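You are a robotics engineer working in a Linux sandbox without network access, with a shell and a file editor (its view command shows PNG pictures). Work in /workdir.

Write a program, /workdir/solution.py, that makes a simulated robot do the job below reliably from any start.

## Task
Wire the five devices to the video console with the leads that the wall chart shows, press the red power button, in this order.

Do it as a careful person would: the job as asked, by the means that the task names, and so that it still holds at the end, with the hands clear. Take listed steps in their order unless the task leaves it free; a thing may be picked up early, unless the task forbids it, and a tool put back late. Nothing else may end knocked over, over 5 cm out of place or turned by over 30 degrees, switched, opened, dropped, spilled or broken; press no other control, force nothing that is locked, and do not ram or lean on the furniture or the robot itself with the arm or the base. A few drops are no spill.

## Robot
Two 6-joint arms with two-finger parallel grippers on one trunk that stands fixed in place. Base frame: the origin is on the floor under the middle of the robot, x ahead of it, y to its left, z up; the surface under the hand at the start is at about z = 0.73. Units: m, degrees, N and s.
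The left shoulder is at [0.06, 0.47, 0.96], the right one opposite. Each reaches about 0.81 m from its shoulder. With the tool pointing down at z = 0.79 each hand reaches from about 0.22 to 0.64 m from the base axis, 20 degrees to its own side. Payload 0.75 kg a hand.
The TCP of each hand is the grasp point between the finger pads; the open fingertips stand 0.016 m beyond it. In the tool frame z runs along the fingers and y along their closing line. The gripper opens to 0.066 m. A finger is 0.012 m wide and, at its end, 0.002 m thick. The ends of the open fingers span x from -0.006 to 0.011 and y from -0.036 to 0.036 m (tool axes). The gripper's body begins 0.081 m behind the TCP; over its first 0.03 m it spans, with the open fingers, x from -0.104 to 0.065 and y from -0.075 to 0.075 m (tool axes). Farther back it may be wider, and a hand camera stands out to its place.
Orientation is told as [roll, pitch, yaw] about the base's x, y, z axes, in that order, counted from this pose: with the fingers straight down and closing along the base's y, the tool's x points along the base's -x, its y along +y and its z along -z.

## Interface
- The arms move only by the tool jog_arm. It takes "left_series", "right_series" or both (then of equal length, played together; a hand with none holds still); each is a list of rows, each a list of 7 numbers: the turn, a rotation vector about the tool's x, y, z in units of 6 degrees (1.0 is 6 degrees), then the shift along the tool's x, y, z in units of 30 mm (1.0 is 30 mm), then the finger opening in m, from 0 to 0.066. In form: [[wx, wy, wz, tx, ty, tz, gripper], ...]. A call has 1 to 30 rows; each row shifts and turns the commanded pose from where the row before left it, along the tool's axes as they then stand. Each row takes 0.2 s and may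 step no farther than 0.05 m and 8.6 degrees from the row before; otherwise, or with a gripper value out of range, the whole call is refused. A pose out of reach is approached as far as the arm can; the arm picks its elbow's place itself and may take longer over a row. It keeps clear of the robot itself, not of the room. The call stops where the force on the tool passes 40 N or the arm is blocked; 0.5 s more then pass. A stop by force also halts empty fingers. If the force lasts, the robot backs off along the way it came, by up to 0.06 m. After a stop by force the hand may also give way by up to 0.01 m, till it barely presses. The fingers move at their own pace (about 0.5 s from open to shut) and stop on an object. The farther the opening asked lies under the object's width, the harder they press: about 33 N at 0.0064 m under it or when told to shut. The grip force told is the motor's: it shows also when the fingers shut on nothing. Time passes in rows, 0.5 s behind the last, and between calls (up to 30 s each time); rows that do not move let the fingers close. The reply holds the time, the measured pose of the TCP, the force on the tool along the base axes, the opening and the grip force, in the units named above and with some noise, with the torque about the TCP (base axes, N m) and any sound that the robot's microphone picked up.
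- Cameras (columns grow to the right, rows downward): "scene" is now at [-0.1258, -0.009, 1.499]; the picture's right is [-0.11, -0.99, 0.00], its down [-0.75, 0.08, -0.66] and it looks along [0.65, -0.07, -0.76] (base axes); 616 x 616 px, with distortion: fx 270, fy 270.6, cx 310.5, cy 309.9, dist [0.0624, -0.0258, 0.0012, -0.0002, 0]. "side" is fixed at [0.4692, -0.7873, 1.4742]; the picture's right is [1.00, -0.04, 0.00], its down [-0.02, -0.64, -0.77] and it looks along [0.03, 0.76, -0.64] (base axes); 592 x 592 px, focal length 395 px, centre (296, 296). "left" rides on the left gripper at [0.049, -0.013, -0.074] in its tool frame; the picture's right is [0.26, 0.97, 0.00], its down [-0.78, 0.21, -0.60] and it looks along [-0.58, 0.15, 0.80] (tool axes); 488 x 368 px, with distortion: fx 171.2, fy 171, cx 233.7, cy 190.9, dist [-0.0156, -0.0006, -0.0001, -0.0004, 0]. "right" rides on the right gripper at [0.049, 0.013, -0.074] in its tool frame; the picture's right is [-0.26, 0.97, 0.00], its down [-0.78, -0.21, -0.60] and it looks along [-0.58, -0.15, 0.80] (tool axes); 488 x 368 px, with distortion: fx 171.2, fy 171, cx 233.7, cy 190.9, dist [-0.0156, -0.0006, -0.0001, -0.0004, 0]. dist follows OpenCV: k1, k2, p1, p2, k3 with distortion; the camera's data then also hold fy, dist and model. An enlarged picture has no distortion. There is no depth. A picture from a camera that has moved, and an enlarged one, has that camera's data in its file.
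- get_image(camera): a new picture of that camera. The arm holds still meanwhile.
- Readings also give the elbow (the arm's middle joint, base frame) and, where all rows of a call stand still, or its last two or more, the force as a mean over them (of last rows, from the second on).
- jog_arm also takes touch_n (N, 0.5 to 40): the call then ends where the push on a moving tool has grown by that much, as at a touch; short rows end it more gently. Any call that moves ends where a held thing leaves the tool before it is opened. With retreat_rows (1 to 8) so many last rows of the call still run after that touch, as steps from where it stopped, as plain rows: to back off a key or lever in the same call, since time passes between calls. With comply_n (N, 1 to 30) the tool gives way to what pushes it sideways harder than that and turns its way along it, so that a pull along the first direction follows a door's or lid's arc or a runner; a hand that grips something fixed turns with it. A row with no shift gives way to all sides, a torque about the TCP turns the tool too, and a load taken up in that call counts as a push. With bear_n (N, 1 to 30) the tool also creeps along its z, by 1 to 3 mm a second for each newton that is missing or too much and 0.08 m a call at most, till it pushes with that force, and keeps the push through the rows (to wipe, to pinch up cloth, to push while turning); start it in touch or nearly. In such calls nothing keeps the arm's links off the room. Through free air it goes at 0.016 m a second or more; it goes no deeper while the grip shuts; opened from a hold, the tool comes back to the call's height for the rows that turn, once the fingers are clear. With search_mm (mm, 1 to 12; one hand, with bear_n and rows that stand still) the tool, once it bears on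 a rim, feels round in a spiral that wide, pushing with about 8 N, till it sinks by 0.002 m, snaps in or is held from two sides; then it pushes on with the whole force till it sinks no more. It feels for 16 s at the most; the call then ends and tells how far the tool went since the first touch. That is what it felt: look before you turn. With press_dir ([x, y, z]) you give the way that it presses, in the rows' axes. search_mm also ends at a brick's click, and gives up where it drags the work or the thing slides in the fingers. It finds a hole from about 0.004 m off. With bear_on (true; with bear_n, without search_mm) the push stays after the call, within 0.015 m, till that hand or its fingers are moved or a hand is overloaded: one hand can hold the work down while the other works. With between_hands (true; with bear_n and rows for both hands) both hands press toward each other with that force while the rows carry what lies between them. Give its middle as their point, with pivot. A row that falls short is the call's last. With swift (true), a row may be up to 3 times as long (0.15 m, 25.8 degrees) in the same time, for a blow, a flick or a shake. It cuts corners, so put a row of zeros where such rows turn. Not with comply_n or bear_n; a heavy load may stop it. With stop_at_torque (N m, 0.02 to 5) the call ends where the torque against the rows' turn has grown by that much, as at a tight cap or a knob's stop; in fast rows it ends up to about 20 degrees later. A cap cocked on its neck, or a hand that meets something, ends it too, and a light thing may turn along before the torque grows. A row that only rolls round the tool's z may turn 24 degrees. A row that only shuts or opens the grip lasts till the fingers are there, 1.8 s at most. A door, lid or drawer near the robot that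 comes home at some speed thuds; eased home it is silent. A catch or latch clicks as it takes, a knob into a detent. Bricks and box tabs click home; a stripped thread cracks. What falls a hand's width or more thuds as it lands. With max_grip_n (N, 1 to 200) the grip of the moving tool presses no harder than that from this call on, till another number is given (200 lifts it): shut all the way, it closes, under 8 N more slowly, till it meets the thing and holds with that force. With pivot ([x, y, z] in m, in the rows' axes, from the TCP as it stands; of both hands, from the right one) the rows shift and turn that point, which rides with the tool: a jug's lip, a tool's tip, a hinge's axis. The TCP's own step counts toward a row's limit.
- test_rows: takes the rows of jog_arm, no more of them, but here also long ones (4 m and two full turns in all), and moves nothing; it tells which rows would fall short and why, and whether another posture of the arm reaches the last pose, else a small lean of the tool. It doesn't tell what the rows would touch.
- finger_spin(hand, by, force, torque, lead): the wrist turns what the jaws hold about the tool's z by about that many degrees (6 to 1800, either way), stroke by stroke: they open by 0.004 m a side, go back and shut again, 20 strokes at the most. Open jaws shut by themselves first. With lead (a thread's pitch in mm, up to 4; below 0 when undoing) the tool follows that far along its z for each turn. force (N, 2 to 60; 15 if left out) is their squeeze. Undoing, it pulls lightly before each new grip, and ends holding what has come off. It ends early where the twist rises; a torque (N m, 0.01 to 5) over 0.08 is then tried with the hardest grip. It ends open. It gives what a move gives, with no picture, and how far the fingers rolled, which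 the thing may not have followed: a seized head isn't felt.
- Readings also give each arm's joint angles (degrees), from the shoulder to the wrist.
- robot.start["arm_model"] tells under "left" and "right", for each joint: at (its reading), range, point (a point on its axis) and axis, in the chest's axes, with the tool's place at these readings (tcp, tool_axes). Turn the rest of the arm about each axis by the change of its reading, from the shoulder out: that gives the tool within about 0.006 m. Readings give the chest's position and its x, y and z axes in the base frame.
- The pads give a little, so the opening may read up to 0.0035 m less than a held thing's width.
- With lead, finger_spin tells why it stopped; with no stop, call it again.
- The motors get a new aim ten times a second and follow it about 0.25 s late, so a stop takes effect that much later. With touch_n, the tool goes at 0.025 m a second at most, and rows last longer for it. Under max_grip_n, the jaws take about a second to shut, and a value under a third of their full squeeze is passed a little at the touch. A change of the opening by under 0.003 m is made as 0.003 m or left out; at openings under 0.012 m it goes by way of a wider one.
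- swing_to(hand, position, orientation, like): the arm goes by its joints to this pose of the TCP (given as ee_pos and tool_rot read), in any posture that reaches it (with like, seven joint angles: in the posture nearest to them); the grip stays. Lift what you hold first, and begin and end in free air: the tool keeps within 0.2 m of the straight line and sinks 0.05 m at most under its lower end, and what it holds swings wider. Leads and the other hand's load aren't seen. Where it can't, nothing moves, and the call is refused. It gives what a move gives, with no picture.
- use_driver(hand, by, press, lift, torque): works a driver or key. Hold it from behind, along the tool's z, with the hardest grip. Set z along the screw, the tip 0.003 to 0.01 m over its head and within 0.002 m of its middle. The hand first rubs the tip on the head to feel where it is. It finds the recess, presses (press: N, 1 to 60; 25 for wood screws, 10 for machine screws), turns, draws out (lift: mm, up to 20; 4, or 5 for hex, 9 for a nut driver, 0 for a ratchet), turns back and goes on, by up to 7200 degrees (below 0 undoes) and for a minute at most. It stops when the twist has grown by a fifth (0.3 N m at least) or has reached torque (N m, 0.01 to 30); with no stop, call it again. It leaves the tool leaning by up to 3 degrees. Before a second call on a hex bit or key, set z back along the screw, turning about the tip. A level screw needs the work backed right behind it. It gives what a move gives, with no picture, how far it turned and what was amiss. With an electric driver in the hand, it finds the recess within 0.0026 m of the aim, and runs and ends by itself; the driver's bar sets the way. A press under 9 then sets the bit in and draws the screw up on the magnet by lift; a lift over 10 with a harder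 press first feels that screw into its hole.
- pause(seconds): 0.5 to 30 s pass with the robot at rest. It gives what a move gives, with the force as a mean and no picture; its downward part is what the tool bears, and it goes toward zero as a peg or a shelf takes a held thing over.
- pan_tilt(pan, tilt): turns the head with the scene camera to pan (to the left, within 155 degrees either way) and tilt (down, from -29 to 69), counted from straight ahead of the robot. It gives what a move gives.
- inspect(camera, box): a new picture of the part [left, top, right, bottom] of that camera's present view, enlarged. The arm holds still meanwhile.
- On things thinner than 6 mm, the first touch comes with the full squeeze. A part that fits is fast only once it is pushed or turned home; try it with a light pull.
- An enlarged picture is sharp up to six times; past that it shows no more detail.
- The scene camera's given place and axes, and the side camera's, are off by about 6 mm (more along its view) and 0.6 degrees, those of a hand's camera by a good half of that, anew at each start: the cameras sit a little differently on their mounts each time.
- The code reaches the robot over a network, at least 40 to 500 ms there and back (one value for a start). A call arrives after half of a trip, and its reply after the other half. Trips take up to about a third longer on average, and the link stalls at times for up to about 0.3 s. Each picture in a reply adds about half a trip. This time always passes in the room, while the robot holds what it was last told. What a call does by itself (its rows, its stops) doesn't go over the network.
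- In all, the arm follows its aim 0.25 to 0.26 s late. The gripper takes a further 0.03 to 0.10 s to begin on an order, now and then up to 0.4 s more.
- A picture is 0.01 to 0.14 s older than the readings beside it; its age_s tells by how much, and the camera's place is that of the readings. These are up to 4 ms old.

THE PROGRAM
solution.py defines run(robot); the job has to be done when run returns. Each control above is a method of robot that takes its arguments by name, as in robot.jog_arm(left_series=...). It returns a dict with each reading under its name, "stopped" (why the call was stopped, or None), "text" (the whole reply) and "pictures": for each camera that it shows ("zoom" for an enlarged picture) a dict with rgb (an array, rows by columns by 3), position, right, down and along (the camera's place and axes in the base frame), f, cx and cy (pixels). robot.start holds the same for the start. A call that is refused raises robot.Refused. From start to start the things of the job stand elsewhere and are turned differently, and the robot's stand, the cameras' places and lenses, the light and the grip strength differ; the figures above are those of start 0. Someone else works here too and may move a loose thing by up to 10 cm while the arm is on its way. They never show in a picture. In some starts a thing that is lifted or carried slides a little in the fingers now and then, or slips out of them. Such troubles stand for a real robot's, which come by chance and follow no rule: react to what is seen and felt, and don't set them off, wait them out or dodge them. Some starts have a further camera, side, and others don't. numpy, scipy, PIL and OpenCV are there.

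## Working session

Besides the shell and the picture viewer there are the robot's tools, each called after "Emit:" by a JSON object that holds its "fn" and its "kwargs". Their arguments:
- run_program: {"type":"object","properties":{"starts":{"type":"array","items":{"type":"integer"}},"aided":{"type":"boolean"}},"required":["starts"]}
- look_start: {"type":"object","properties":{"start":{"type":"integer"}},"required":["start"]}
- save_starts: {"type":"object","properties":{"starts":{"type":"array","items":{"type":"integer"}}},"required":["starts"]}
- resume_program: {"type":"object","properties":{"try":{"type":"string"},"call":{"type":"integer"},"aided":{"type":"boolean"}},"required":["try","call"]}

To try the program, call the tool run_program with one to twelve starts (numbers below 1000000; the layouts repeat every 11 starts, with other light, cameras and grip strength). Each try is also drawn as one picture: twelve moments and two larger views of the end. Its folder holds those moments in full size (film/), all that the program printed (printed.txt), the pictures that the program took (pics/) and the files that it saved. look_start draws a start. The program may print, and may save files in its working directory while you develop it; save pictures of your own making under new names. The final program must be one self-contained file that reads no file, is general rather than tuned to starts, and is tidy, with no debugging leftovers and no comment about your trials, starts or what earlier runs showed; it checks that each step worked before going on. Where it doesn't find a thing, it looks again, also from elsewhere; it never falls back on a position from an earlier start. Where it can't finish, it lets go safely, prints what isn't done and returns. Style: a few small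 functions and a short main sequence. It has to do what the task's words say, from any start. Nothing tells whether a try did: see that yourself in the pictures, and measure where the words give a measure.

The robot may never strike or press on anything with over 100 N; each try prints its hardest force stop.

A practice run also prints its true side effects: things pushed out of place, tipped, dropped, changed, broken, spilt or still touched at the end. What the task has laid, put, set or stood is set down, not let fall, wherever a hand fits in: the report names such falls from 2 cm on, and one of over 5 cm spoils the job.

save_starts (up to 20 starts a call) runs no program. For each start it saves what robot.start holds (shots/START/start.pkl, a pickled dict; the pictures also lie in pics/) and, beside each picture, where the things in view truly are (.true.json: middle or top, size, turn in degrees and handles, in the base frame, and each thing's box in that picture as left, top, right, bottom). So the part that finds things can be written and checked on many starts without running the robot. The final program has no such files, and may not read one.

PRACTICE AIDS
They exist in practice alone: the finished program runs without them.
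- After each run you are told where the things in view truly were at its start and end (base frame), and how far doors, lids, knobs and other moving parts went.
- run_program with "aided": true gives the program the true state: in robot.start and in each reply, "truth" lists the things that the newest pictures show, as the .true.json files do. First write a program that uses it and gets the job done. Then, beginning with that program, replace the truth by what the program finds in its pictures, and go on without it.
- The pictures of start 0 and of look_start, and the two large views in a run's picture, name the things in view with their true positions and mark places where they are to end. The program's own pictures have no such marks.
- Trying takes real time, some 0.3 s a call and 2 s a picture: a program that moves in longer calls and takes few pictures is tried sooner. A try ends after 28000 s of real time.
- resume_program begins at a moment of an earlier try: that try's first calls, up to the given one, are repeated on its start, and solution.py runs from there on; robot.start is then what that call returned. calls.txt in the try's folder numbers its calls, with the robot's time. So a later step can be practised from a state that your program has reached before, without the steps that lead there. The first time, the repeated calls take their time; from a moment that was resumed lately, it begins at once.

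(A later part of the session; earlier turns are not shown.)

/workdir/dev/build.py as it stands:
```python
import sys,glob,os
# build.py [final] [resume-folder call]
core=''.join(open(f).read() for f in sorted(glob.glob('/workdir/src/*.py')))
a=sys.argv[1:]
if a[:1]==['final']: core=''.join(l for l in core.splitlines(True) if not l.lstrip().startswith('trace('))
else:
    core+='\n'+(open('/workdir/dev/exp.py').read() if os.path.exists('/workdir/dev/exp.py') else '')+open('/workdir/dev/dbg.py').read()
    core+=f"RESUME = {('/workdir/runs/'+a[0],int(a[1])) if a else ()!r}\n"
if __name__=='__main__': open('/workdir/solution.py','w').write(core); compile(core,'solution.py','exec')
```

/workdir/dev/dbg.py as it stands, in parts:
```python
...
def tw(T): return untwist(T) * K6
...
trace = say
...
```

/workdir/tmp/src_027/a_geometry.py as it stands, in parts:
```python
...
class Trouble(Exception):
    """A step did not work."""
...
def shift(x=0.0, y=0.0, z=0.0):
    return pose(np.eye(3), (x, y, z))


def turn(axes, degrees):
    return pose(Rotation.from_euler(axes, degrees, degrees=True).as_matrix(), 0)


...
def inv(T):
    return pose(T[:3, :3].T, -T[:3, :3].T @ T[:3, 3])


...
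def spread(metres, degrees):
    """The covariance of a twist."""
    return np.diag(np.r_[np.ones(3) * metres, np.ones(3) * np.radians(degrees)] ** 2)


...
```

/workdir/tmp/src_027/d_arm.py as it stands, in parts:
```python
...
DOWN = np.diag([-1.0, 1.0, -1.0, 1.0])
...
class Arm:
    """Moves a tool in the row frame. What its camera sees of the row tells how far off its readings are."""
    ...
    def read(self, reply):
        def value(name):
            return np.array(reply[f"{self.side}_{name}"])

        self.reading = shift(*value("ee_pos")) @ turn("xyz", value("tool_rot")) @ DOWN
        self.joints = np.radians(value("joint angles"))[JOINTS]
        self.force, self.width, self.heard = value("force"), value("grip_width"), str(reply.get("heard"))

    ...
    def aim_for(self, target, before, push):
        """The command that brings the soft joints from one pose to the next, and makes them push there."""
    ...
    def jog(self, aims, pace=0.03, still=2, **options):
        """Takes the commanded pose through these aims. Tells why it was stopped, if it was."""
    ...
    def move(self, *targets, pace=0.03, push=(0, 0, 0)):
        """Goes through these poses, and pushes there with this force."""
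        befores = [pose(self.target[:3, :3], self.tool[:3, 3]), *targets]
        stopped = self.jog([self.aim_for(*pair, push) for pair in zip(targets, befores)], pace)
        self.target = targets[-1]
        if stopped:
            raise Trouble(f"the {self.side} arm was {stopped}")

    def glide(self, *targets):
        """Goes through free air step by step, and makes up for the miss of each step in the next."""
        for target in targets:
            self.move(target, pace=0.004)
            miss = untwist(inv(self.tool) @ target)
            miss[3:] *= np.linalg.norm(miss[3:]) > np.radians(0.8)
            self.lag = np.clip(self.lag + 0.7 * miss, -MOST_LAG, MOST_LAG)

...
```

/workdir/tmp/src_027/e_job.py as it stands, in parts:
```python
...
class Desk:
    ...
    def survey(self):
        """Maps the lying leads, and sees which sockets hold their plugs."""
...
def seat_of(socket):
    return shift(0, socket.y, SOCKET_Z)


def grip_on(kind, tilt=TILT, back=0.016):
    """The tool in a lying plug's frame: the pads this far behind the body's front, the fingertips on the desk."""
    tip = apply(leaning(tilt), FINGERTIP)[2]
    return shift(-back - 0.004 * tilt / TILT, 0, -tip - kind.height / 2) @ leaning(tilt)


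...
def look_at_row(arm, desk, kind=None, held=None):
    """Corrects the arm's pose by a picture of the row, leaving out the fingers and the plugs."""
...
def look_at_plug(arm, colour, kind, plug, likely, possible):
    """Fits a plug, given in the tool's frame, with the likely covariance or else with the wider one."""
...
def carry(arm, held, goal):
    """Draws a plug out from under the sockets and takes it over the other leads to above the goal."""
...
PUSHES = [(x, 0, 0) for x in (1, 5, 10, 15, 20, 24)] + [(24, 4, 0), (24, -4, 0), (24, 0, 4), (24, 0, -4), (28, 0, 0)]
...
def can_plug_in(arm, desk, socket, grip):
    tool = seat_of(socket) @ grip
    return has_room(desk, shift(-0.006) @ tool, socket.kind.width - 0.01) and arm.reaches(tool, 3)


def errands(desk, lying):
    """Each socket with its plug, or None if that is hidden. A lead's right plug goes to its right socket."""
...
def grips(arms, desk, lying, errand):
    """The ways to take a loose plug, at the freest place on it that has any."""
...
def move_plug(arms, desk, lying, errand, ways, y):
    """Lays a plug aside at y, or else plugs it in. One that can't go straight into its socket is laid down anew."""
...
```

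```bash
cd /workdir && cat > dev/exp.py <<'EOF'
WHO, VARS = "console LIGHT", [0, 1, 2] * 5
_aim_for = Arm.aim_for
def push_var(arm, seat, tip, pushes, v):
    depths, bias = [max((inv(seat) @ arm.tool @ tip)[0, 3], 0.0005)], np.zeros(3)
    for k, push in enumerate(pushes):
        target = seat @ shift(depths[-1] + 0.002) @ inv(tip)
        stopped = arm.jog([arm.aim_for(target, target if v == 2 and k else arm.tool, push + bias)], 0.003)
        depths.append((inv(seat) @ arm.tool @ tip)[0, 3])
        trace('push', push[0], tw(inv(seat) @ arm.tool @ tip), arm.force)
        if v == 1 and k: bias[2] = np.clip(bias[2] + 0.8 * (arm.force[2] + push[2]), -8, 8)
        snapped = "snap" in arm.heard
        if snapped or stopped or push[0] >= 15 and depths[-1] < min(0.0025, depths[1] + 0.001):
            break
    arm.move(shift(*(arm.tool @ tip)[:3, 3]) @ inv(tip), pace=0.008)
    trace('RESULT', v, snapped or "snap" in arm.heard, k + 1, round(depths[-1] * 1e3, 1))
def pull_out(arm, seat, tip):
    for f in (0, 5, 10, 14, 18, 22, 26, 30):
        d = (inv(seat) @ arm.tool @ tip)[0, 3]
        if d < 0.001: break
        t = seat @ shift(d - 0.004) @ inv(tip)
        arm.jog([arm.aim_for(t, t, (-f, 0, 0))], 0.004)
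        trace('pull', f, tw(inv(seat) @ arm.tool @ tip), arm.force)
def plug_in(arm, desk, colour, held, socket):
    kind = socket.kind
    def before(gap, aside=(0, 0)):
        return seat_of(socket) @ shift(-gap - kind.nose, *aside) @ inv(held)
    carry(arm, held, before(0.03) @ held)
    arm.move(before(0.03), pace=0.01)
    for v in VARS:
        arm.glide(before(0.019))
        look_at_row(arm, desk, kind, held)
        held, share = look_at_plug(arm, colour, kind, held, spread((0.002, 0.0007, 0.0012), (1, 3, 1.5)), spread((0.005, 0.0007, 0.003), (1, 8, 1.5)))
        trace('held', tw(inv(grip_on(kind)) @ inv(held)), tw(inv(held) @ DOWN)[4])
        pitched = [held @ shift(kind.nose) @ turn("y", angle) @ shift(-kind.nose) for angle in (0, 2, -2, 4, -4)]
        held = next((plug for plug in pitched if can_plug_in(arm, desk, socket, inv(plug))), None)
        if share < 0.45 or held is None: raise Trouble('shifted')
        arm.glide(*[before(gap) for gap in (0.011, 0.006, 0.002)])
        trace('near', tw(inv(seat_of(socket)) @ arm.tool @ held @ shift(kind.nose)))
        push_var(arm, seat_of(socket), held @ shift(kind.nose), PUSHES, v)
        pull_out(arm, seat_of(socket), held @ shift(kind.nose))
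        arm.move(before(0.03), pace=0.006)
def wire(arms, desk):
    lying = desk.survey()
    e = next(e for e in errands(desk, lying) if e.socket.name == WHO)
    move_plug(arms, desk, lying, e, grips(arms, desk, lying, e), None)
    raise Trouble('experiment over')
EOF
python3 dev/build.py 027_start104 26
```

```text
(no output)
```

Emit:
{"fn": "resume_program", "kwargs": {"try": "027_start104", "call": 293}}

```text
start 104: the program ran to its end; ended at 1258 s after 268 calls; force stops 1, the hardest at 40 N; side effects: none; picture: runs/028_start104/film.png
truly, at the start (base frame, m): yellow lead middle [0.315, 0.082, 0.732]; yellow plug middle [0.444, 0.069, 0.736], turned -113.0 degrees; yellow plug middle [0.417, 0.001, 0.736], turned -112.0 degrees; red lead middle [0.35, 0.218, 0.732]; red plug middle [0.434, 0.322, 0.735], turned -53.0 degrees; red plug middle [0.468, 0.26, 0.735], turned -56.0 degrees; green lead middle [0.321, 0.137, 0.736]; green plug middle [0.433, 0.182, 0.736], turned -85.0 degrees; green plug middle [0.459, 0.136, 0.736], turned -81.0 degrees; blue lead middle [0.269, -0.285, 0.732]; blue plug middle [0.371, -0.204, 0.735], turned -68.0 degrees; blue plug middle [0.398, -0.271, 0.735], turned -68.0 degrees; white lead middle [0.278, -0.093, 0.732]; white plug middle [0.405, -0.064, 0.735], turned -93.0 degrees; white plug middle [0.401, -0.136, 0.735], turned -93.0 degrees; red power button middle [0.591, -0.013, 0.789], slid to -0.0 (shut 0.0, open 0.003)
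truly, at the end (base frame, m): yellow lead middle [0.366, 0.23, 0.739]; yellow plug middle [0.51, 0.312, 0.758], turned -89.0 degrees; yellow plug middle [0.446, 0.097, 0.736], turned -117.0 degrees; red lead middle [0.387, 0.19, 0.741]; red plug middle [0.51, 0.225, 0.758], turned -90.0 degrees; red plug middle [0.51, 0.145, 0.758], turned -90.0 degrees; green lead middle [0.353, -0.06, 0.74]; green plug middle [0.505, 0.013, 0.757], turned -89.0 degrees; green plug middle [0.398, -0.228, 0.739], turned -151.0 degrees; blue lead middle [0.269, -0.285, 0.732]; blue plug middle [0.371, -0.204, 0.735], turned -67.0 degrees; blue plug middle [0.398, -0.271, 0.735], turned -68.0 degrees; white lead middle [0.401, -0.158, 0.744]; white plug middle [0.51, -0.031, 0.757], turned -90.0 degrees; white plug middle [0.511, -0.28, 0.758], turned -90.0 degrees; red power button middle [0.591, -0.013, 0.789], slid to -0.0 (shut 0.0, open 0.003)
truly, parts that move: red power button slides from 0 (shut) to 3 (open) mm: -0 at the start, -0 to -0 on the way, -0 at the end
Not done: the wiring and the power button, because experiment over.
```

```bash
cd /workdir && grep -E "RESULT|held|  plug|STOP" runs/028_start104/log.txt | cut -c1-110; grep -E "push|RESULT" runs/028_start104/log.txt | cut -c1-100 | sed -n 1,75p
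```

```text
[31]   plug [ 0.91 -1.42  1.25  0.00 -0.41 -0.34] 1.0 w 22.6
[41]   plug [ 0.18  0.19  1.11 -0.00 -0.73 -0.21] 0.78 w 10.6
[41] held [ 1.04 -0.26  0.31 -0.11  0.73 -0.18] -29.2664
[56] RESULT 0 False 11 7.2
[63]   plug [-0.39 -0.07 -0.50 -0.01  2.12 -0.23] 0.79 w 10.6
[63] held [ 1.31 -0.28  0.46 -0.23 -1.39 -0.38] -31.3875
[74] RESULT 1 True 7 11.2
[83]   plug [-0.20 -0.04  0.51 -0.03 -1.37  0.08] 0.78 w 10.6
[83] held [ 0.85 -0.22  0.75 -0.22 -0.02 -0.29] -30.0186
[91] RESULT 2 False 4 2.1
[96]   plug [ 0.20  0.08 -0.59  0.01 -1.31  0.05] 0.83 w 10.6
[96] held [ 0.19 -0.28 -0.09 -0.19  1.30 -0.25] -28.7037
[111] RESULT 0 False 11 6.8
[118]   plug [-0.30  0.05 -1.23 -0.02  3.25  0.07] 0.82 w 10.6
[118] held [ 0.69 -0.31 -0.46 -0.17 -1.95 -0.18] -31.9542
[128] RESULT 1 True 6 10.4
[137]   plug [ 0.02  0.09  1.12  0.01 -3.70  0.39] 0.8 w 10.6
[137] held [-0.23 -0.26 -0.15  0.04  1.75  0.15] -28.2535
[152] RESULT 2 False 11 6.6
[158]   plug [-0.41 -0.03 -1.50 -0.02  3.88 -0.36] 0.82 w 10.6
[158] held [ 0.33 -0.36 -0.63 -0.15 -2.14 -0.15] -32.1363
[173] RESULT 0 False 11 6.5
[179]   plug [-0.65 -0.02 -0.84  0.01  3.00  0.12] 0.81 w 10.6
[179] held [ 0.61 -0.30 -0.53 -0.08 -5.14 -0.06] -35.137
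[187] RESULT 1 False 4 1.9
[192]   plug [-0.04 -0.01 -0.02  0.01  0.20 -0.04] 0.79 w 10.6
[192] held [ 0.65 -0.30 -0.50 -0.10 -5.33 -0.10] -35.3339
[200] RESULT 2 False 4 1.9
[205]   plug [-0.00 -0.02 -0.00  0.00  0.03  0.01] 0.79 w 10.6
[205] held [ 0.66 -0.28 -0.49 -0.09 -5.37 -0.09] -35.3685
[213] RESULT 0 False 4 1.8
[218]   plug [ 0.04  0.01 -0.03  0.00 -0.01 -0.00] 0.79 w 10.6
[218] held [ 0.68 -0.30 -0.54 -0.09 -5.36 -0.10] -35.3578
[230] RESULT 1 True 8 11.9
[238]   plug [-0.03  0.08  1.45  0.03 -5.41  0.24] 0.8 w 10.6
[238] held [-0.82 -0.28 -0.19  0.06  0.05  0.09] -29.9517
[246] RESULT 2 False 4 1.9
[251]   plug [-0.11 -0.08  0.09 -0.00 -0.14 -0.26] 0.79 w 10.6
[251] held [-0.93 -0.29 -0.08 -0.07  0.19 -0.13] -29.8081
[259] RESULT 0 False 4 1.9
[264]   plug [-0.08 -0.04 -0.01 -0.01  0.15 -0.10] 0.83 w 10.6
[264] held [-0.94 -0.28 -0.03 -0.12  0.04 -0.22] -29.9613
[272] RESULT 1 False 4 1.6
[277]   plug [ 0.05 -0.00 -0.03  0.01 -0.01 -0.05] 0.82 w 10.6
[277] held [-0.92 -0.29 -0.07 -0.14  0.05 -0.27] -29.9517
[285] RESULT 2 False 4 2.1
[45] push 1 [ 2.58 -1.18  0.22 -0.26  0.13  0.24] [-4.00  1.90 -0.20]
[46] push 5 [ 3.53 -3.69  0.24 -0.11 -0.04 -0.47] [-5.20 -0.50 -1.00]
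[47] push 10 [ 3.85 -3.94  0.02  0.06  0.09 -0.79] [-4.00 -3.60 -3.70]
[48] push 15 [ 4.24 -4.29  0.11 -0.12  0.01 -0.58] [-7.80 -3.50 -7.90]
[49] push 20 [ 5.50 -4.70  0.30 -0.55  0.01 -0.61] [-9.60 -5.70 -8.10]
[50] push 24 [ 6.85 -5.13  0.83 -0.38 -0.08 -0.44] [-17.40  -1.90  -5.50]
[51] push 24 [ 6.75 -5.38  0.63 -0.22 -0.11 -0.64] [-15.40  -7.20  -7.30]
[52] push 24 [ 6.75 -4.98  0.43 -0.30 -0.01 -0.58] [-14.90  -1.90  -7.50]
[53] push 24 [ 6.65 -5.31  0.37 -0.39 -0.01 -0.63] [-15.20  -4.90  -9.70]
[54] push 24 [ 6.85 -5.06  0.81 -0.39 -0.11 -0.73] [-14.80  -4.60  -3.80]
[55] push 28 [ 7.19 -5.53  0.79 -0.31 -0.12 -0.69] [-20.90  -1.40  -5.70]
[56] RESULT 0 False 11 7.2
[67] push 1 [ 2.27 -1.48  0.53  0.01 -0.02 -0.26] [-3.30  2.50  0.50]
[68] push 5 [ 2.60 -3.88  0.46 -0.01  0.09 -0.68] [-4.40  0.60 -1.10]
[69] push 10 [ 3.11 -4.16  0.42 -0.18  0.02 -0.58] [-4.70 -2.40 -4.80]
[70] push 15 [ 4.07 -4.33  0.26 -0.36 -0.09 -0.67] [-7.50 -4.90 -2.80]
[71] push 20 [ 6.43 -4.60  0.37 -0.20 -0.30 -0.67] [-14.60  -2.50   0.70]
[72] push 24 [ 8.85 -5.19  0.45 -0.56 -0.19 -0.89] [-11.80  -4.10  -7.50]
[73] push 24 [11.18 -5.38  0.42 -0.47 -0.36 -0.75] [-18.60  -4.60   4.50]
[74] RESULT 1 True 7 11.2
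[87] push 1 [ 1.72 -0.88 -0.31  0.01 -0.09 -0.15] [-3.30  2.80 -0.10]
[88] push 5 [ 2.32 -2.00  0.83  0.01  0.04 -0.39] [-4.20  0.50 -1.80]
[89] push 10 [ 1.66 -4.07  0.61  0.00  0.09 -0.69] [-6.00 -0.60 -4.60]
[90] push 15 [ 2.10 -4.37  0.65 -0.01 -0.01 -0.69] [-9.90 -0.50 -6.50]
[91] RESULT 2 False 4 2.1
[100] push 1 [ 2.45 -1.82  0.57 -0.11  0.24  0.07] [-3.40  1.80  0.70]
[101] push 5 [ 2.48 -3.81  0.41 -0.13  0.18 -0.53] [-3.80 -0.50 -0.40]
[102] push 10 [ 2.64 -4.20  0.37 -0.14  0.07 -0.52] [-5.50 -3.70 -4.60]
[103] push 15 [ 3.01 -4.64  0.45 -0.13  0.16 -0.63] [-5.90 -4.50 -7.20]
[104] push 20 [ 4.81 -5.32  1.26 -0.25 -0.16 -0.97] [-8.80 -4.40 -6.30]
[105] push 24 [ 6.09 -5.71  2.06 -0.26 -0.37 -0.96] [-17.80  -1.90  -3.80]
[106] push 24 [ 6.50 -6.16  2.04  0.01 -0.17 -0.78] [-23.00  -0.50  -0.20]
[107] push 24 [ 6.54 -5.82  1.63 -0.06  0.01 -0.62] [-19.50   1.40  -5.10]
[108] push 24 [ 6.53 -6.17  1.73  0.02 -0.00 -0.77] [-18.50  -1.80  -7.10]
[109] push 24 [ 6.74 -5.86  2.14 -0.16 -0.18 -0.75] [-17.70  -3.70  -1.50]
[110] push 28 [ 6.85 -6.29  2.20  0.01 -0.20 -0.87] [-20.60  -2.60  -6.10]
[111] RESULT 0 False 11 6.8
[122] push 1 [ 2.03  0.10 -0.61  0.13  0.16  0.21] [-6.00  3.20  1.20]
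[123] push 5 [ 2.77 -4.26  0.44  0.01  0.22 -0.67] [-5.40  0.40 -1.90]
[124] push 10 [ 3.94 -4.36  0.60 -0.25  0.04 -0.61] [-3.70 -4.20 -5.10]
[125] push 15 [ 4.56 -4.56  0.52 -0.27 -0.17 -0.89] [-7.70 -5.00 -1.40]
[126] push 20 [ 6.85 -5.05  0.60 -0.28 -0.37 -0.89] [-15.20  -1.60   4.00]
[127] push 24 [10.38 -5.61  0.47 -0.29 -0.25 -0.85] [-12.40  -4.50  -4.60]
[128] RESULT 1 True 6 10.4
[141] push 1 [ 2.11 -1.08 -0.63  0.17  0.27  0.05] [-4.00  2.00  1.50]
[142] push 5 [ 1.66 -4.27  0.10  0.07  0.22 -0.41] [-4.60  1.00 -3.00]
[143] push 10 [ 2.63 -4.40  0.32 -0.11  0.12 -0.40] [-6.10 -1.90 -4.00]
[144] push 15 [ 3.26 -4.84  0.58 -0.04  0.07 -0.75] [-8.50 -1.60 -5.50]
[145] push 20 [ 5.57 -4.94  1.50 -0.32 -0.30 -0.67] [-12.10  -2.20  -6.40]
[146] push 24 [ 5.73 -5.52  1.90 -0.15 -0.18 -1.01] [-17.40  -1.40  -4.00]
[147] push 24 [ 6.02 -5.89  2.04 -0.14 -0.07 -0.91] [-17.70  -4.40  -3.00]
[148] push 24 [ 6.37 -5.59  2.42 -0.22 -0.04 -0.57] [-17.90   2.00  -1.70]
[149] push 24 [ 6.35 -5.99  2.68 -0.14 -0.04 -0.63] [-19.90   0.80  -5.50]
[150] push 24 [ 6.54 -5.75  3.19 -0.22 -0.11 -0.48] [-20.30   0.30   1.20]
[151] push 28 [ 6.57 -6.28  2.99 -0.06 -0.07 -0.80] [-23.40   2.60  -3.10]
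[152] RESULT 2 False 11 6.6
[162] push 1 [ 2.07  0.36 -0.68  0.28  0.24  0.15] [-4.20  2.60  2.00]
[163] push 5 [ 2.13 -1.16 -0.18  0.36  0.46 -0.13] [-10.10   3.30  -1.20]
[164] push 10 [ 2.82 -4.56  0.72 -0.18 -0.02 -0.62] [-5.40 -3.80 -5.60]
[165] push 15 [ 3.23 -4.87  0.92 -0.02  0.03 -0.92] [-7.60 -3.50 -5.40]
[166] push 20 [ 4.99 -5.18  1.82 -0.04 -0.27 -1.01] [-11.90  -4.20  -4.80]
[167] push 24 [ 5.98 -5.66  2.42 -0.04 -0.27 -0.83] [-18.80   0.50  -1.70]
[168] push 24 [ 6.22 -5.78  2.52  0.04 -0.29 -0.89] [-18.40  -4.30  -2.80]
[169] push 24 [ 6.20 -5.71  2.13 -0.19 -0.08 -0.75] [-18.60   1.60  -1.90]
[170] push 24 [ 6.42 -6.00  2.33 -0.12 -0.18 -0.80] [-19.90  -2.30  -3.50]
[171] push 24 [ 6.51 -5.76  2.59 -0.03 -0.17 -0.75] [-18.70  -2.10  -0.70]
[172] push 28 [ 6.51 -6.32  2.55 -0.28 -0.15 -0.71] [-21.30  -0.90  -0.90]
[173] RESULT 0 False 11 6.5
[183] push 1 [ 1.96 -0.60 -1.63  0.49 -0.02  0.02] [-4.10  1.40  1.40]
[184] push 5 [ 1.85 -0.90 -2.68  0.56  0.28 -0.45] [-2.90 -1.90 -2.90]
[185] push 10 [ 1.99 -1.35 -2.68  0.32  0.28 -0.41] [-8.60 -1.00 -2.50]
[186] push 15 [ 1.90 -1.78 -2.52  0.01  0.32 -0.24] [-12.00  -2.70  -1.90]
[187] RESULT 1 False 4 1.9
[196] push 1 [ 1.85  0.85 -0.74  0.43 -0.16 -0.22] [-3.50  2.60  0.90]
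[197] push 5 [ 1.81  0.13 -0.90  0.43  0.16 -0.36] [-6.80  2.00 -1.30]
```

```bash
cd /workdir && python3 - <<'EOF'
s=open('dev/exp.py').read()
s=s.replace('[0, 1, 2] * 5','[1, 0, 1, 1, 1]')
s=s.replace("_aim_for = Arm.aim_for\n",'''def peek(arm, seat, tip):
    keep = arm.errors.copy(), arm.doubt.copy(), arm.seen_from
    arm.doubt = arm.doubt + block_diag(np.zeros((6, 6)), spread(0.003, 1.5), np.zeros((6, 6)))
    look_at_row(arm, *PEEK)
    trace('   seen', tw(inv(seat) @ arm.tool @ tip), np.degrees(arm.joints))
    arm.errors, arm.doubt, arm.seen_from = keep
''')
s=s.replace("        if v == 1 and k:","        if k < 6: heard, force = arm.heard, arm.force; peek(arm, seat, tip)\n        if v == 1 and k:")
s=s.replace("        push_var(arm,","        PEEK[:] = desk, kind, held; peek(arm, seat_of(socket), held @ shift(kind.nose))\n        push_var(arm,")
open('dev/exp.py','w').write('PEEK = []\n'+s)
EOF
python3 dev/build.py 027_start104 26
```

```text
(no output)
```

Emit:
{"fn": "resume_program", "kwargs": {"try": "027_start104", "call": 293}}

```text
start 104: the program ran to its end; ended at 1036 s after 162 calls; force stops 0; side effects: none; picture: runs/029_start104/film.png
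truly, at the start (base frame, m): yellow lead middle [0.315, 0.082, 0.732]; yellow plug middle [0.444, 0.069, 0.736], turned -113.0 degrees; yellow plug middle [0.417, 0.001, 0.736], turned -112.0 degrees; red lead middle [0.35, 0.218, 0.732]; red plug middle [0.434, 0.322, 0.735], turned -53.0 degrees; red plug middle [0.468, 0.26, 0.735], turned -56.0 degrees; green lead middle [0.321, 0.137, 0.736]; green plug middle [0.433, 0.182, 0.736], turned -85.0 degrees; green plug middle [0.459, 0.136, 0.736], turned -81.0 degrees; blue lead middle [0.269, -0.285, 0.732]; blue plug middle [0.371, -0.204, 0.735], turned -68.0 degrees; blue plug middle [0.398, -0.271, 0.735], turned -68.0 degrees; white lead middle [0.278, -0.093, 0.732]; white plug middle [0.405, -0.064, 0.735], turned -93.0 degrees; white plug middle [0.401, -0.136, 0.735], turned -93.0 degrees; red power button middle [0.591, -0.013, 0.789], slid to -0.0 (shut 0.0, open 0.003)
truly, at the end (base frame, m): yellow lead middle [0.368, 0.226, 0.739]; yellow plug middle [0.51, 0.312, 0.758], turned -89.0 degrees; yellow plug middle [0.45, 0.095, 0.736], turned -114.0 degrees; red lead middle [0.387, 0.187, 0.742]; red plug middle [0.51, 0.225, 0.758], turned -90.0 degrees; red plug middle [0.51, 0.145, 0.758], turned -90.0 degrees; green lead middle [0.353, -0.06, 0.74]; green plug middle [0.505, 0.013, 0.757], turned -89.0 degrees; green plug middle [0.398, -0.228, 0.739], turned -151.0 degrees; blue lead middle [0.269, -0.285, 0.732]; blue plug middle [0.371, -0.204, 0.735], turned -67.0 degrees; blue plug middle [0.398, -0.271, 0.735], turned -68.0 degrees; white lead middle [0.401, -0.158, 0.744]; white plug middle [0.51, -0.031, 0.757], turned -90.0 degrees; white plug middle [0.511, -0.28, 0.758], turned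 -90.0 degrees; red power button middle [0.591, -0.013, 0.789], slid to -0.0 (shut 0.0, open 0.003)
truly, parts that move: red power button slides from 0 (shut) to 3 (open) mm: -0 at the start, -0 to -0 on the way, -0 at the end
Not done: the wiring and the power button, because experiment over.
```

```bash
cd /workdir && grep -E "near|push|seen|RESULT" runs/029_start104/log.txt | cut -c1-120 | head -84
```

```text
[44] near [-2.21 -0.02  0.30  0.28 -0.64  0.28]
[45]    seen [-2.42  2.86  0.59  0.23 -0.66  0.30] [ 48.30  49.20  75.50 -40.20  45.40  73.40]
[46] push 1 [ 1.35 -0.03 -0.82  0.26 -0.44  0.05] [-4.50  2.00  1.10]
[47]    seen [ 1.28  3.06 -0.43  0.27 -0.53  0.10] [ 47.90  49.70  74.50 -39.70  45.50  72.40]
[48] push 5 [ 2.74 -3.82 -0.00  0.17 -0.32 -0.24] [-4.50  0.10 -0.90]
[49]    seen [ 2.33 -3.87  0.46  0.10 -0.42 -0.27] [ 48.00  50.00  73.60 -38.90  45.80  71.40]
[50] push 10 [ 3.30 -4.35 -0.00  0.23 -0.39 -0.70] [-5.30 -2.10 -5.00]
[51]    seen [ 3.07 -4.07  0.55  0.29 -0.43 -0.58] [ 48.00  50.10  73.40 -38.80  45.80  70.80]
[52] push 15 [ 4.07 -4.71 -0.05 -0.20 -0.29 -0.63] [-7.40 -3.90 -2.70]
[53]    seen [ 4.18 -0.34  0.51 -0.15 -0.39 -0.52] [ 47.80  50.10  73.40 -38.50  45.40  70.80]
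[54] push 20 [ 5.35 -4.97  0.35 -0.21 -0.42 -0.73] [-11.10  -4.30  -5.80]
[55]    seen [ 5.14 -0.24  0.60 -0.19 -0.49 -0.65] [ 47.70  50.20  73.20 -38.60  45.30  70.60]
[56] push 24 [ 6.97 -5.47  0.14 -0.22 -0.70 -0.82] [-18.50  -1.20   2.30]
[57]    seen [ 6.75 -0.35  0.54 -0.19 -0.77 -0.68] [ 47.70  50.40  73.00 -38.90  45.20  70.80]
[58] push 24 [10.74 -5.40  0.44 -0.16 -0.93 -0.79] [-15.90  -7.20  -1.80]
[59] RESULT 1 True 7 10.7
[70] near [-1.54 -0.13 -0.22  0.46 -0.50  0.11]
[71]    seen [-1.82  3.02 -0.17  0.41 -0.49  0.09] [ 47.60  49.50  74.00 -36.20  46.30  68.30]
[72] push 1 [ 1.45 -0.68  0.50  0.56 -0.25  0.29] [-3.90  3.00  0.30]
[73]    seen [ 1.21  2.62  0.69  0.48 -0.24  0.33] [ 47.30  50.00  72.80 -35.40  47.10  67.40]
[74] push 5 [ 2.03 -1.99  1.18  0.47 -0.04 -0.18] [-4.50 -1.00 -2.50]
[75]    seen [ 1.69 -1.99  1.35  0.46 -0.06 -0.14] [ 47.30  50.10  72.40 -34.90  47.20  66.50]
[76] push 10 [ 1.89 -4.01  1.07  0.20 -0.08 -0.50] [-5.70 -2.00 -6.70]
[77]    seen [ 1.95 -4.08  1.50  0.25 -0.16 -0.41] [ 47.40  50.10  72.30 -34.70  46.90  66.20]
[78] push 15 [ 3.37 -4.38  1.66 -0.17 -0.41 -0.16] [-8.90 -3.60 -7.30]
[79]    seen [ 3.41  0.20  2.06 -0.12 -0.43 -0.12] [ 47.30  50.20  72.30 -34.90  46.60  66.80]
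[80] push 20 [ 3.80 -4.78  1.76  0.08 -0.39 -0.64] [-12.40  -2.20  -7.20]
[81]    seen [ 3.78  0.16  2.03  0.15 -0.42 -0.53] [ 47.30  50.20  72.10 -34.90  46.70  66.10]
[82] push 24 [ 5.26 -5.28  2.01 -0.19 -0.56 -0.56] [-16.40  -1.80  -5.30]
[83]    seen [ 5.10  0.26  2.53 -0.15 -0.60 -0.38] [ 47.20  50.30  72.00 -34.90  46.50  66.30]
[84] push 24 [ 6.47 -5.70  2.40  0.07 -0.65 -0.46] [-22.20  -2.90  -0.70]
[85] push 24 [ 6.34 -5.54  1.91  0.07 -0.49 -0.46] [-18.40   0.50  -3.00]
[86] push 24 [ 6.38 -5.85  1.96  0.16 -0.42 -0.72] [-17.70  -2.60 -10.00]
[87] push 24 [ 6.50 -5.52  2.29 -0.01 -0.47 -0.40] [-17.80  -2.30  -1.30]
[88] push 28 [ 6.45 -6.14  2.14 -0.10 -0.47 -0.35] [-20.10  -2.80  -6.50]
[89] RESULT 0 False 11 6.5
[99] near [-2.69  1.82 -0.39  0.29 -0.12  0.50]
[100]    seen [-3.08  5.22 -0.07  0.29 -0.04  0.53] [ 48.60  48.60  77.30 -43.70  44.00  76.90]
[101] push 1 [ 1.91 -0.07 -1.45  0.43  0.14  0.32] [-5.80  3.20  1.30]
[102]    seen [ 1.43  3.31 -1.07  0.46  0.16  0.43] [ 48.40  49.60  75.50 -42.70  44.70  75.20]
[103] push 5 [ 2.80 -2.43 -0.36  0.07 -0.09 -0.08] [-2.10 -3.10 -2.30]
[104]    seen [ 1.90 -0.17  0.45  0.08 -0.13 -0.12] [ 48.40  49.60  75.40 -42.70  44.30  75.00]
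[105] push 10 [ 3.20 -4.22  0.25 -0.28 -0.11 -0.27] [-4.10 -4.00 -3.40]
[106]    seen [ 3.08 -0.14  0.55 -0.16 -0.08 -0.21] [ 48.40  49.60  75.30 -42.50  43.90  74.80]
[107] push 15 [ 3.73 -4.45  0.34 -0.37 -0.21 -0.32] [-6.00 -6.10 -4.80]
[108]    seen [ 3.77 -0.13  0.56 -0.28 -0.16 -0.20] [ 48.30  49.60  75.30 -42.50  43.80  74.80]
[109] push 20 [ 4.34 -4.92  0.64 -0.54 -0.31 -0.42] [-10.10  -6.90  -3.30]
[110]    seen [ 4.17 -0.06  0.57 -0.41 -0.26 -0.26] [ 48.30  49.60  75.20 -42.60  43.60  74.90]
[111] push 24 [ 7.26 -5.44  0.40 -0.30 -0.43 -0.29] [-16.90  -2.50   3.60]
[112]    seen [ 6.93 -0.06  0.49 -0.24 -0.43 -0.25] [ 48.20  50.10  74.30 -42.60  44.00  74.60]
[113] push 24 [ 8.64 -5.38  0.23 -0.08 -0.46 -1.03] [-10.10 -11.50  -7.50]
[114] push 24 [10.06 -5.32  0.44 -0.56 -0.20 -0.27] [-12.50  -3.20  -6.40]
[115] RESULT 1 True 8 10.1
[127] near [-1.76  0.05  0.36  0.04 -0.22  0.52]
[128]    seen [-2.05  3.10  0.35  0.07 -0.19  0.57] [ 48.40  48.90  76.50 -42.10  44.30  75.10]
[129] push 1 [ 1.64 -0.15 -0.79  0.19 -0.03  0.28] [-4.90  2.60  1.80]
[130]    seen [ 1.55  3.10 -0.51  0.23 -0.01  0.42] [ 48.10  49.40  75.40 -41.40  44.60  73.90]
[131] push 5 [ 1.92 -4.11  0.91 -0.32  0.14  0.25] [-4.20 -1.40 -5.30]
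[132]    seen [ 2.00 -0.21  1.24 -0.27  0.07  0.31] [ 48.20  49.50  74.70 -40.60  44.70  73.30]
[133] push 10 [ 3.44 -4.06  0.80 -0.27 -0.21 -0.28] [-3.10 -4.60 -3.00]
[134]    seen [ 3.32 -0.02  1.12 -0.19 -0.19 -0.21] [ 48.10  49.50  74.90 -41.10  44.20  73.20]
[135] push 15 [ 5.74 -4.65  1.06 -0.28 -0.40 -0.19] [-11.60  -0.60   3.60]
[136]    seen [ 5.52 -0.02  1.00 -0.19 -0.37 -0.10] [ 48.00  49.90  74.30 -41.20  44.40  73.10]
[137] push 20 [ 5.94 -5.15  0.75 -0.12 -0.27 -0.60] [-9.90 -5.90 -5.00]
[138]    seen [ 6.00 -0.07  1.06  0.01 -0.30 -0.43] [ 48.00  50.00  74.10 -40.90  44.50  72.50]
[139] push 24 [ 6.85 -5.08  0.81 -0.30 -0.39 -0.59] [-13.50  -5.00  -2.30]
[140]    seen [ 6.75 -0.01  1.06 -0.22 -0.31 -0.45] [ 47.90  50.00  74.00 -40.90  44.20  72.40]
[141] push 24 [ 7.19 -5.32  1.00 -0.22 -0.32 -0.65] [-16.00  -5.30   0.10]
[142] push 24 [ 7.44 -4.81  0.68 -0.37 -0.19 -0.26] [-15.40  -2.80  -2.90]
[143] push 24 [ 7.41 -5.28  0.58 -0.29 -0.13 -0.62] [-15.90  -4.00  -2.80]
[144] push 24 [ 8.26 -5.22  0.99 -0.47 -0.31 -0.50] [-11.60  -7.10  -2.30]
[145] push 28 [11.27 -5.58  0.76 -0.40 -0.44 -0.57] [-18.60  -4.40  -1.40]
[146] RESULT 1 True 11 11.3
[157] near [-1.13  1.11  0.27  0.21 -0.11  0.57]
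[158]    seen [-1.75  4.62  0.64  0.23 -0.09  0.59] [ 48.40  48.80  76.70 -42.70  44.30  75.70]
[159] push 1 [ 2.31 -1.56 -0.56  0.20  0.09  0.40] [-3.90  1.80  0.90]
[160]    seen [ 1.86  2.07 -0.46  0.28  0.06  0.47] [ 48.30  49.60  75.00 -41.80  44.90  74.40]
[161] push 5 [ 2.67 -3.87 -0.12  0.01 -0.06 -0.19] [-1.10 -2.30 -3.60]
[162]    seen [ 2.42 -0.25  0.36  0.08 -0.10 -0.08] [ 48.30  49.70  74.90 -41.80  44.50  74.00]
[163] push 10 [ 3.37 -4.54  0.07 -0.26 -0.18 -0.22] [-5.10 -3.80 -4.40]
[164]    seen [ 3.44 -0.25  0.47 -0.21 -0.13 -0.12] [ 48.20  49.70  74.90 -41.70  44.10  74.00]
[165] push 15 [ 4.20 -4.77  0.11 -0.27 -0.12 -0.43] [-6.10 -5.70 -2.50]
[166]    seen [ 3.98 -0.16  0.41 -0.16 -0.10 -0.29] [ 48.10  49.70  74.80 -41.60  44.10  73.60]
[167] push 20 [ 4.42 -5.26  0.23 -0.19 -0.22 -0.48] [-11.40  -4.80  -4.60]
```

```bash
cd /workdir && ls && wc -l src/*.py dev/exp.py && cat dev/build.py
```

```text
dev
pics
runs
shots
solution.py
src
start0
tmp
   98 src/a_geometry.py
  184 src/b_fit.py
  200 src/c_things.py
  215 src/d_arm.py
  171 src/d_plan.py
  581 src/e_job.py
   54 dev/exp.py
 1503 total
import sys,glob,os
# build.py [final] [resume-folder call]
core=''.join(open(f).read() for f in sorted(glob.glob('/workdir/src/*.py')))
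a=sys.argv[1:]
if a[:1]==['final']: core=''.join(l for l in core.splitlines(True) if not l.lstrip().startswith('trace('))
else:
    core+='\n'+(open('/workdir/dev/exp.py').read() if os.path.exists('/workdir/dev/exp.py') else '')+open('/workdir/dev/dbg.py').read()
    core+=f"RESUME = {('/workdir/runs/'+a[0],int(a[1])) if a else ()!r}\n"
if __name__=='__main__': open('/workdir/solution.py','w').write(core); compile(core,'solution.py','exec')
```

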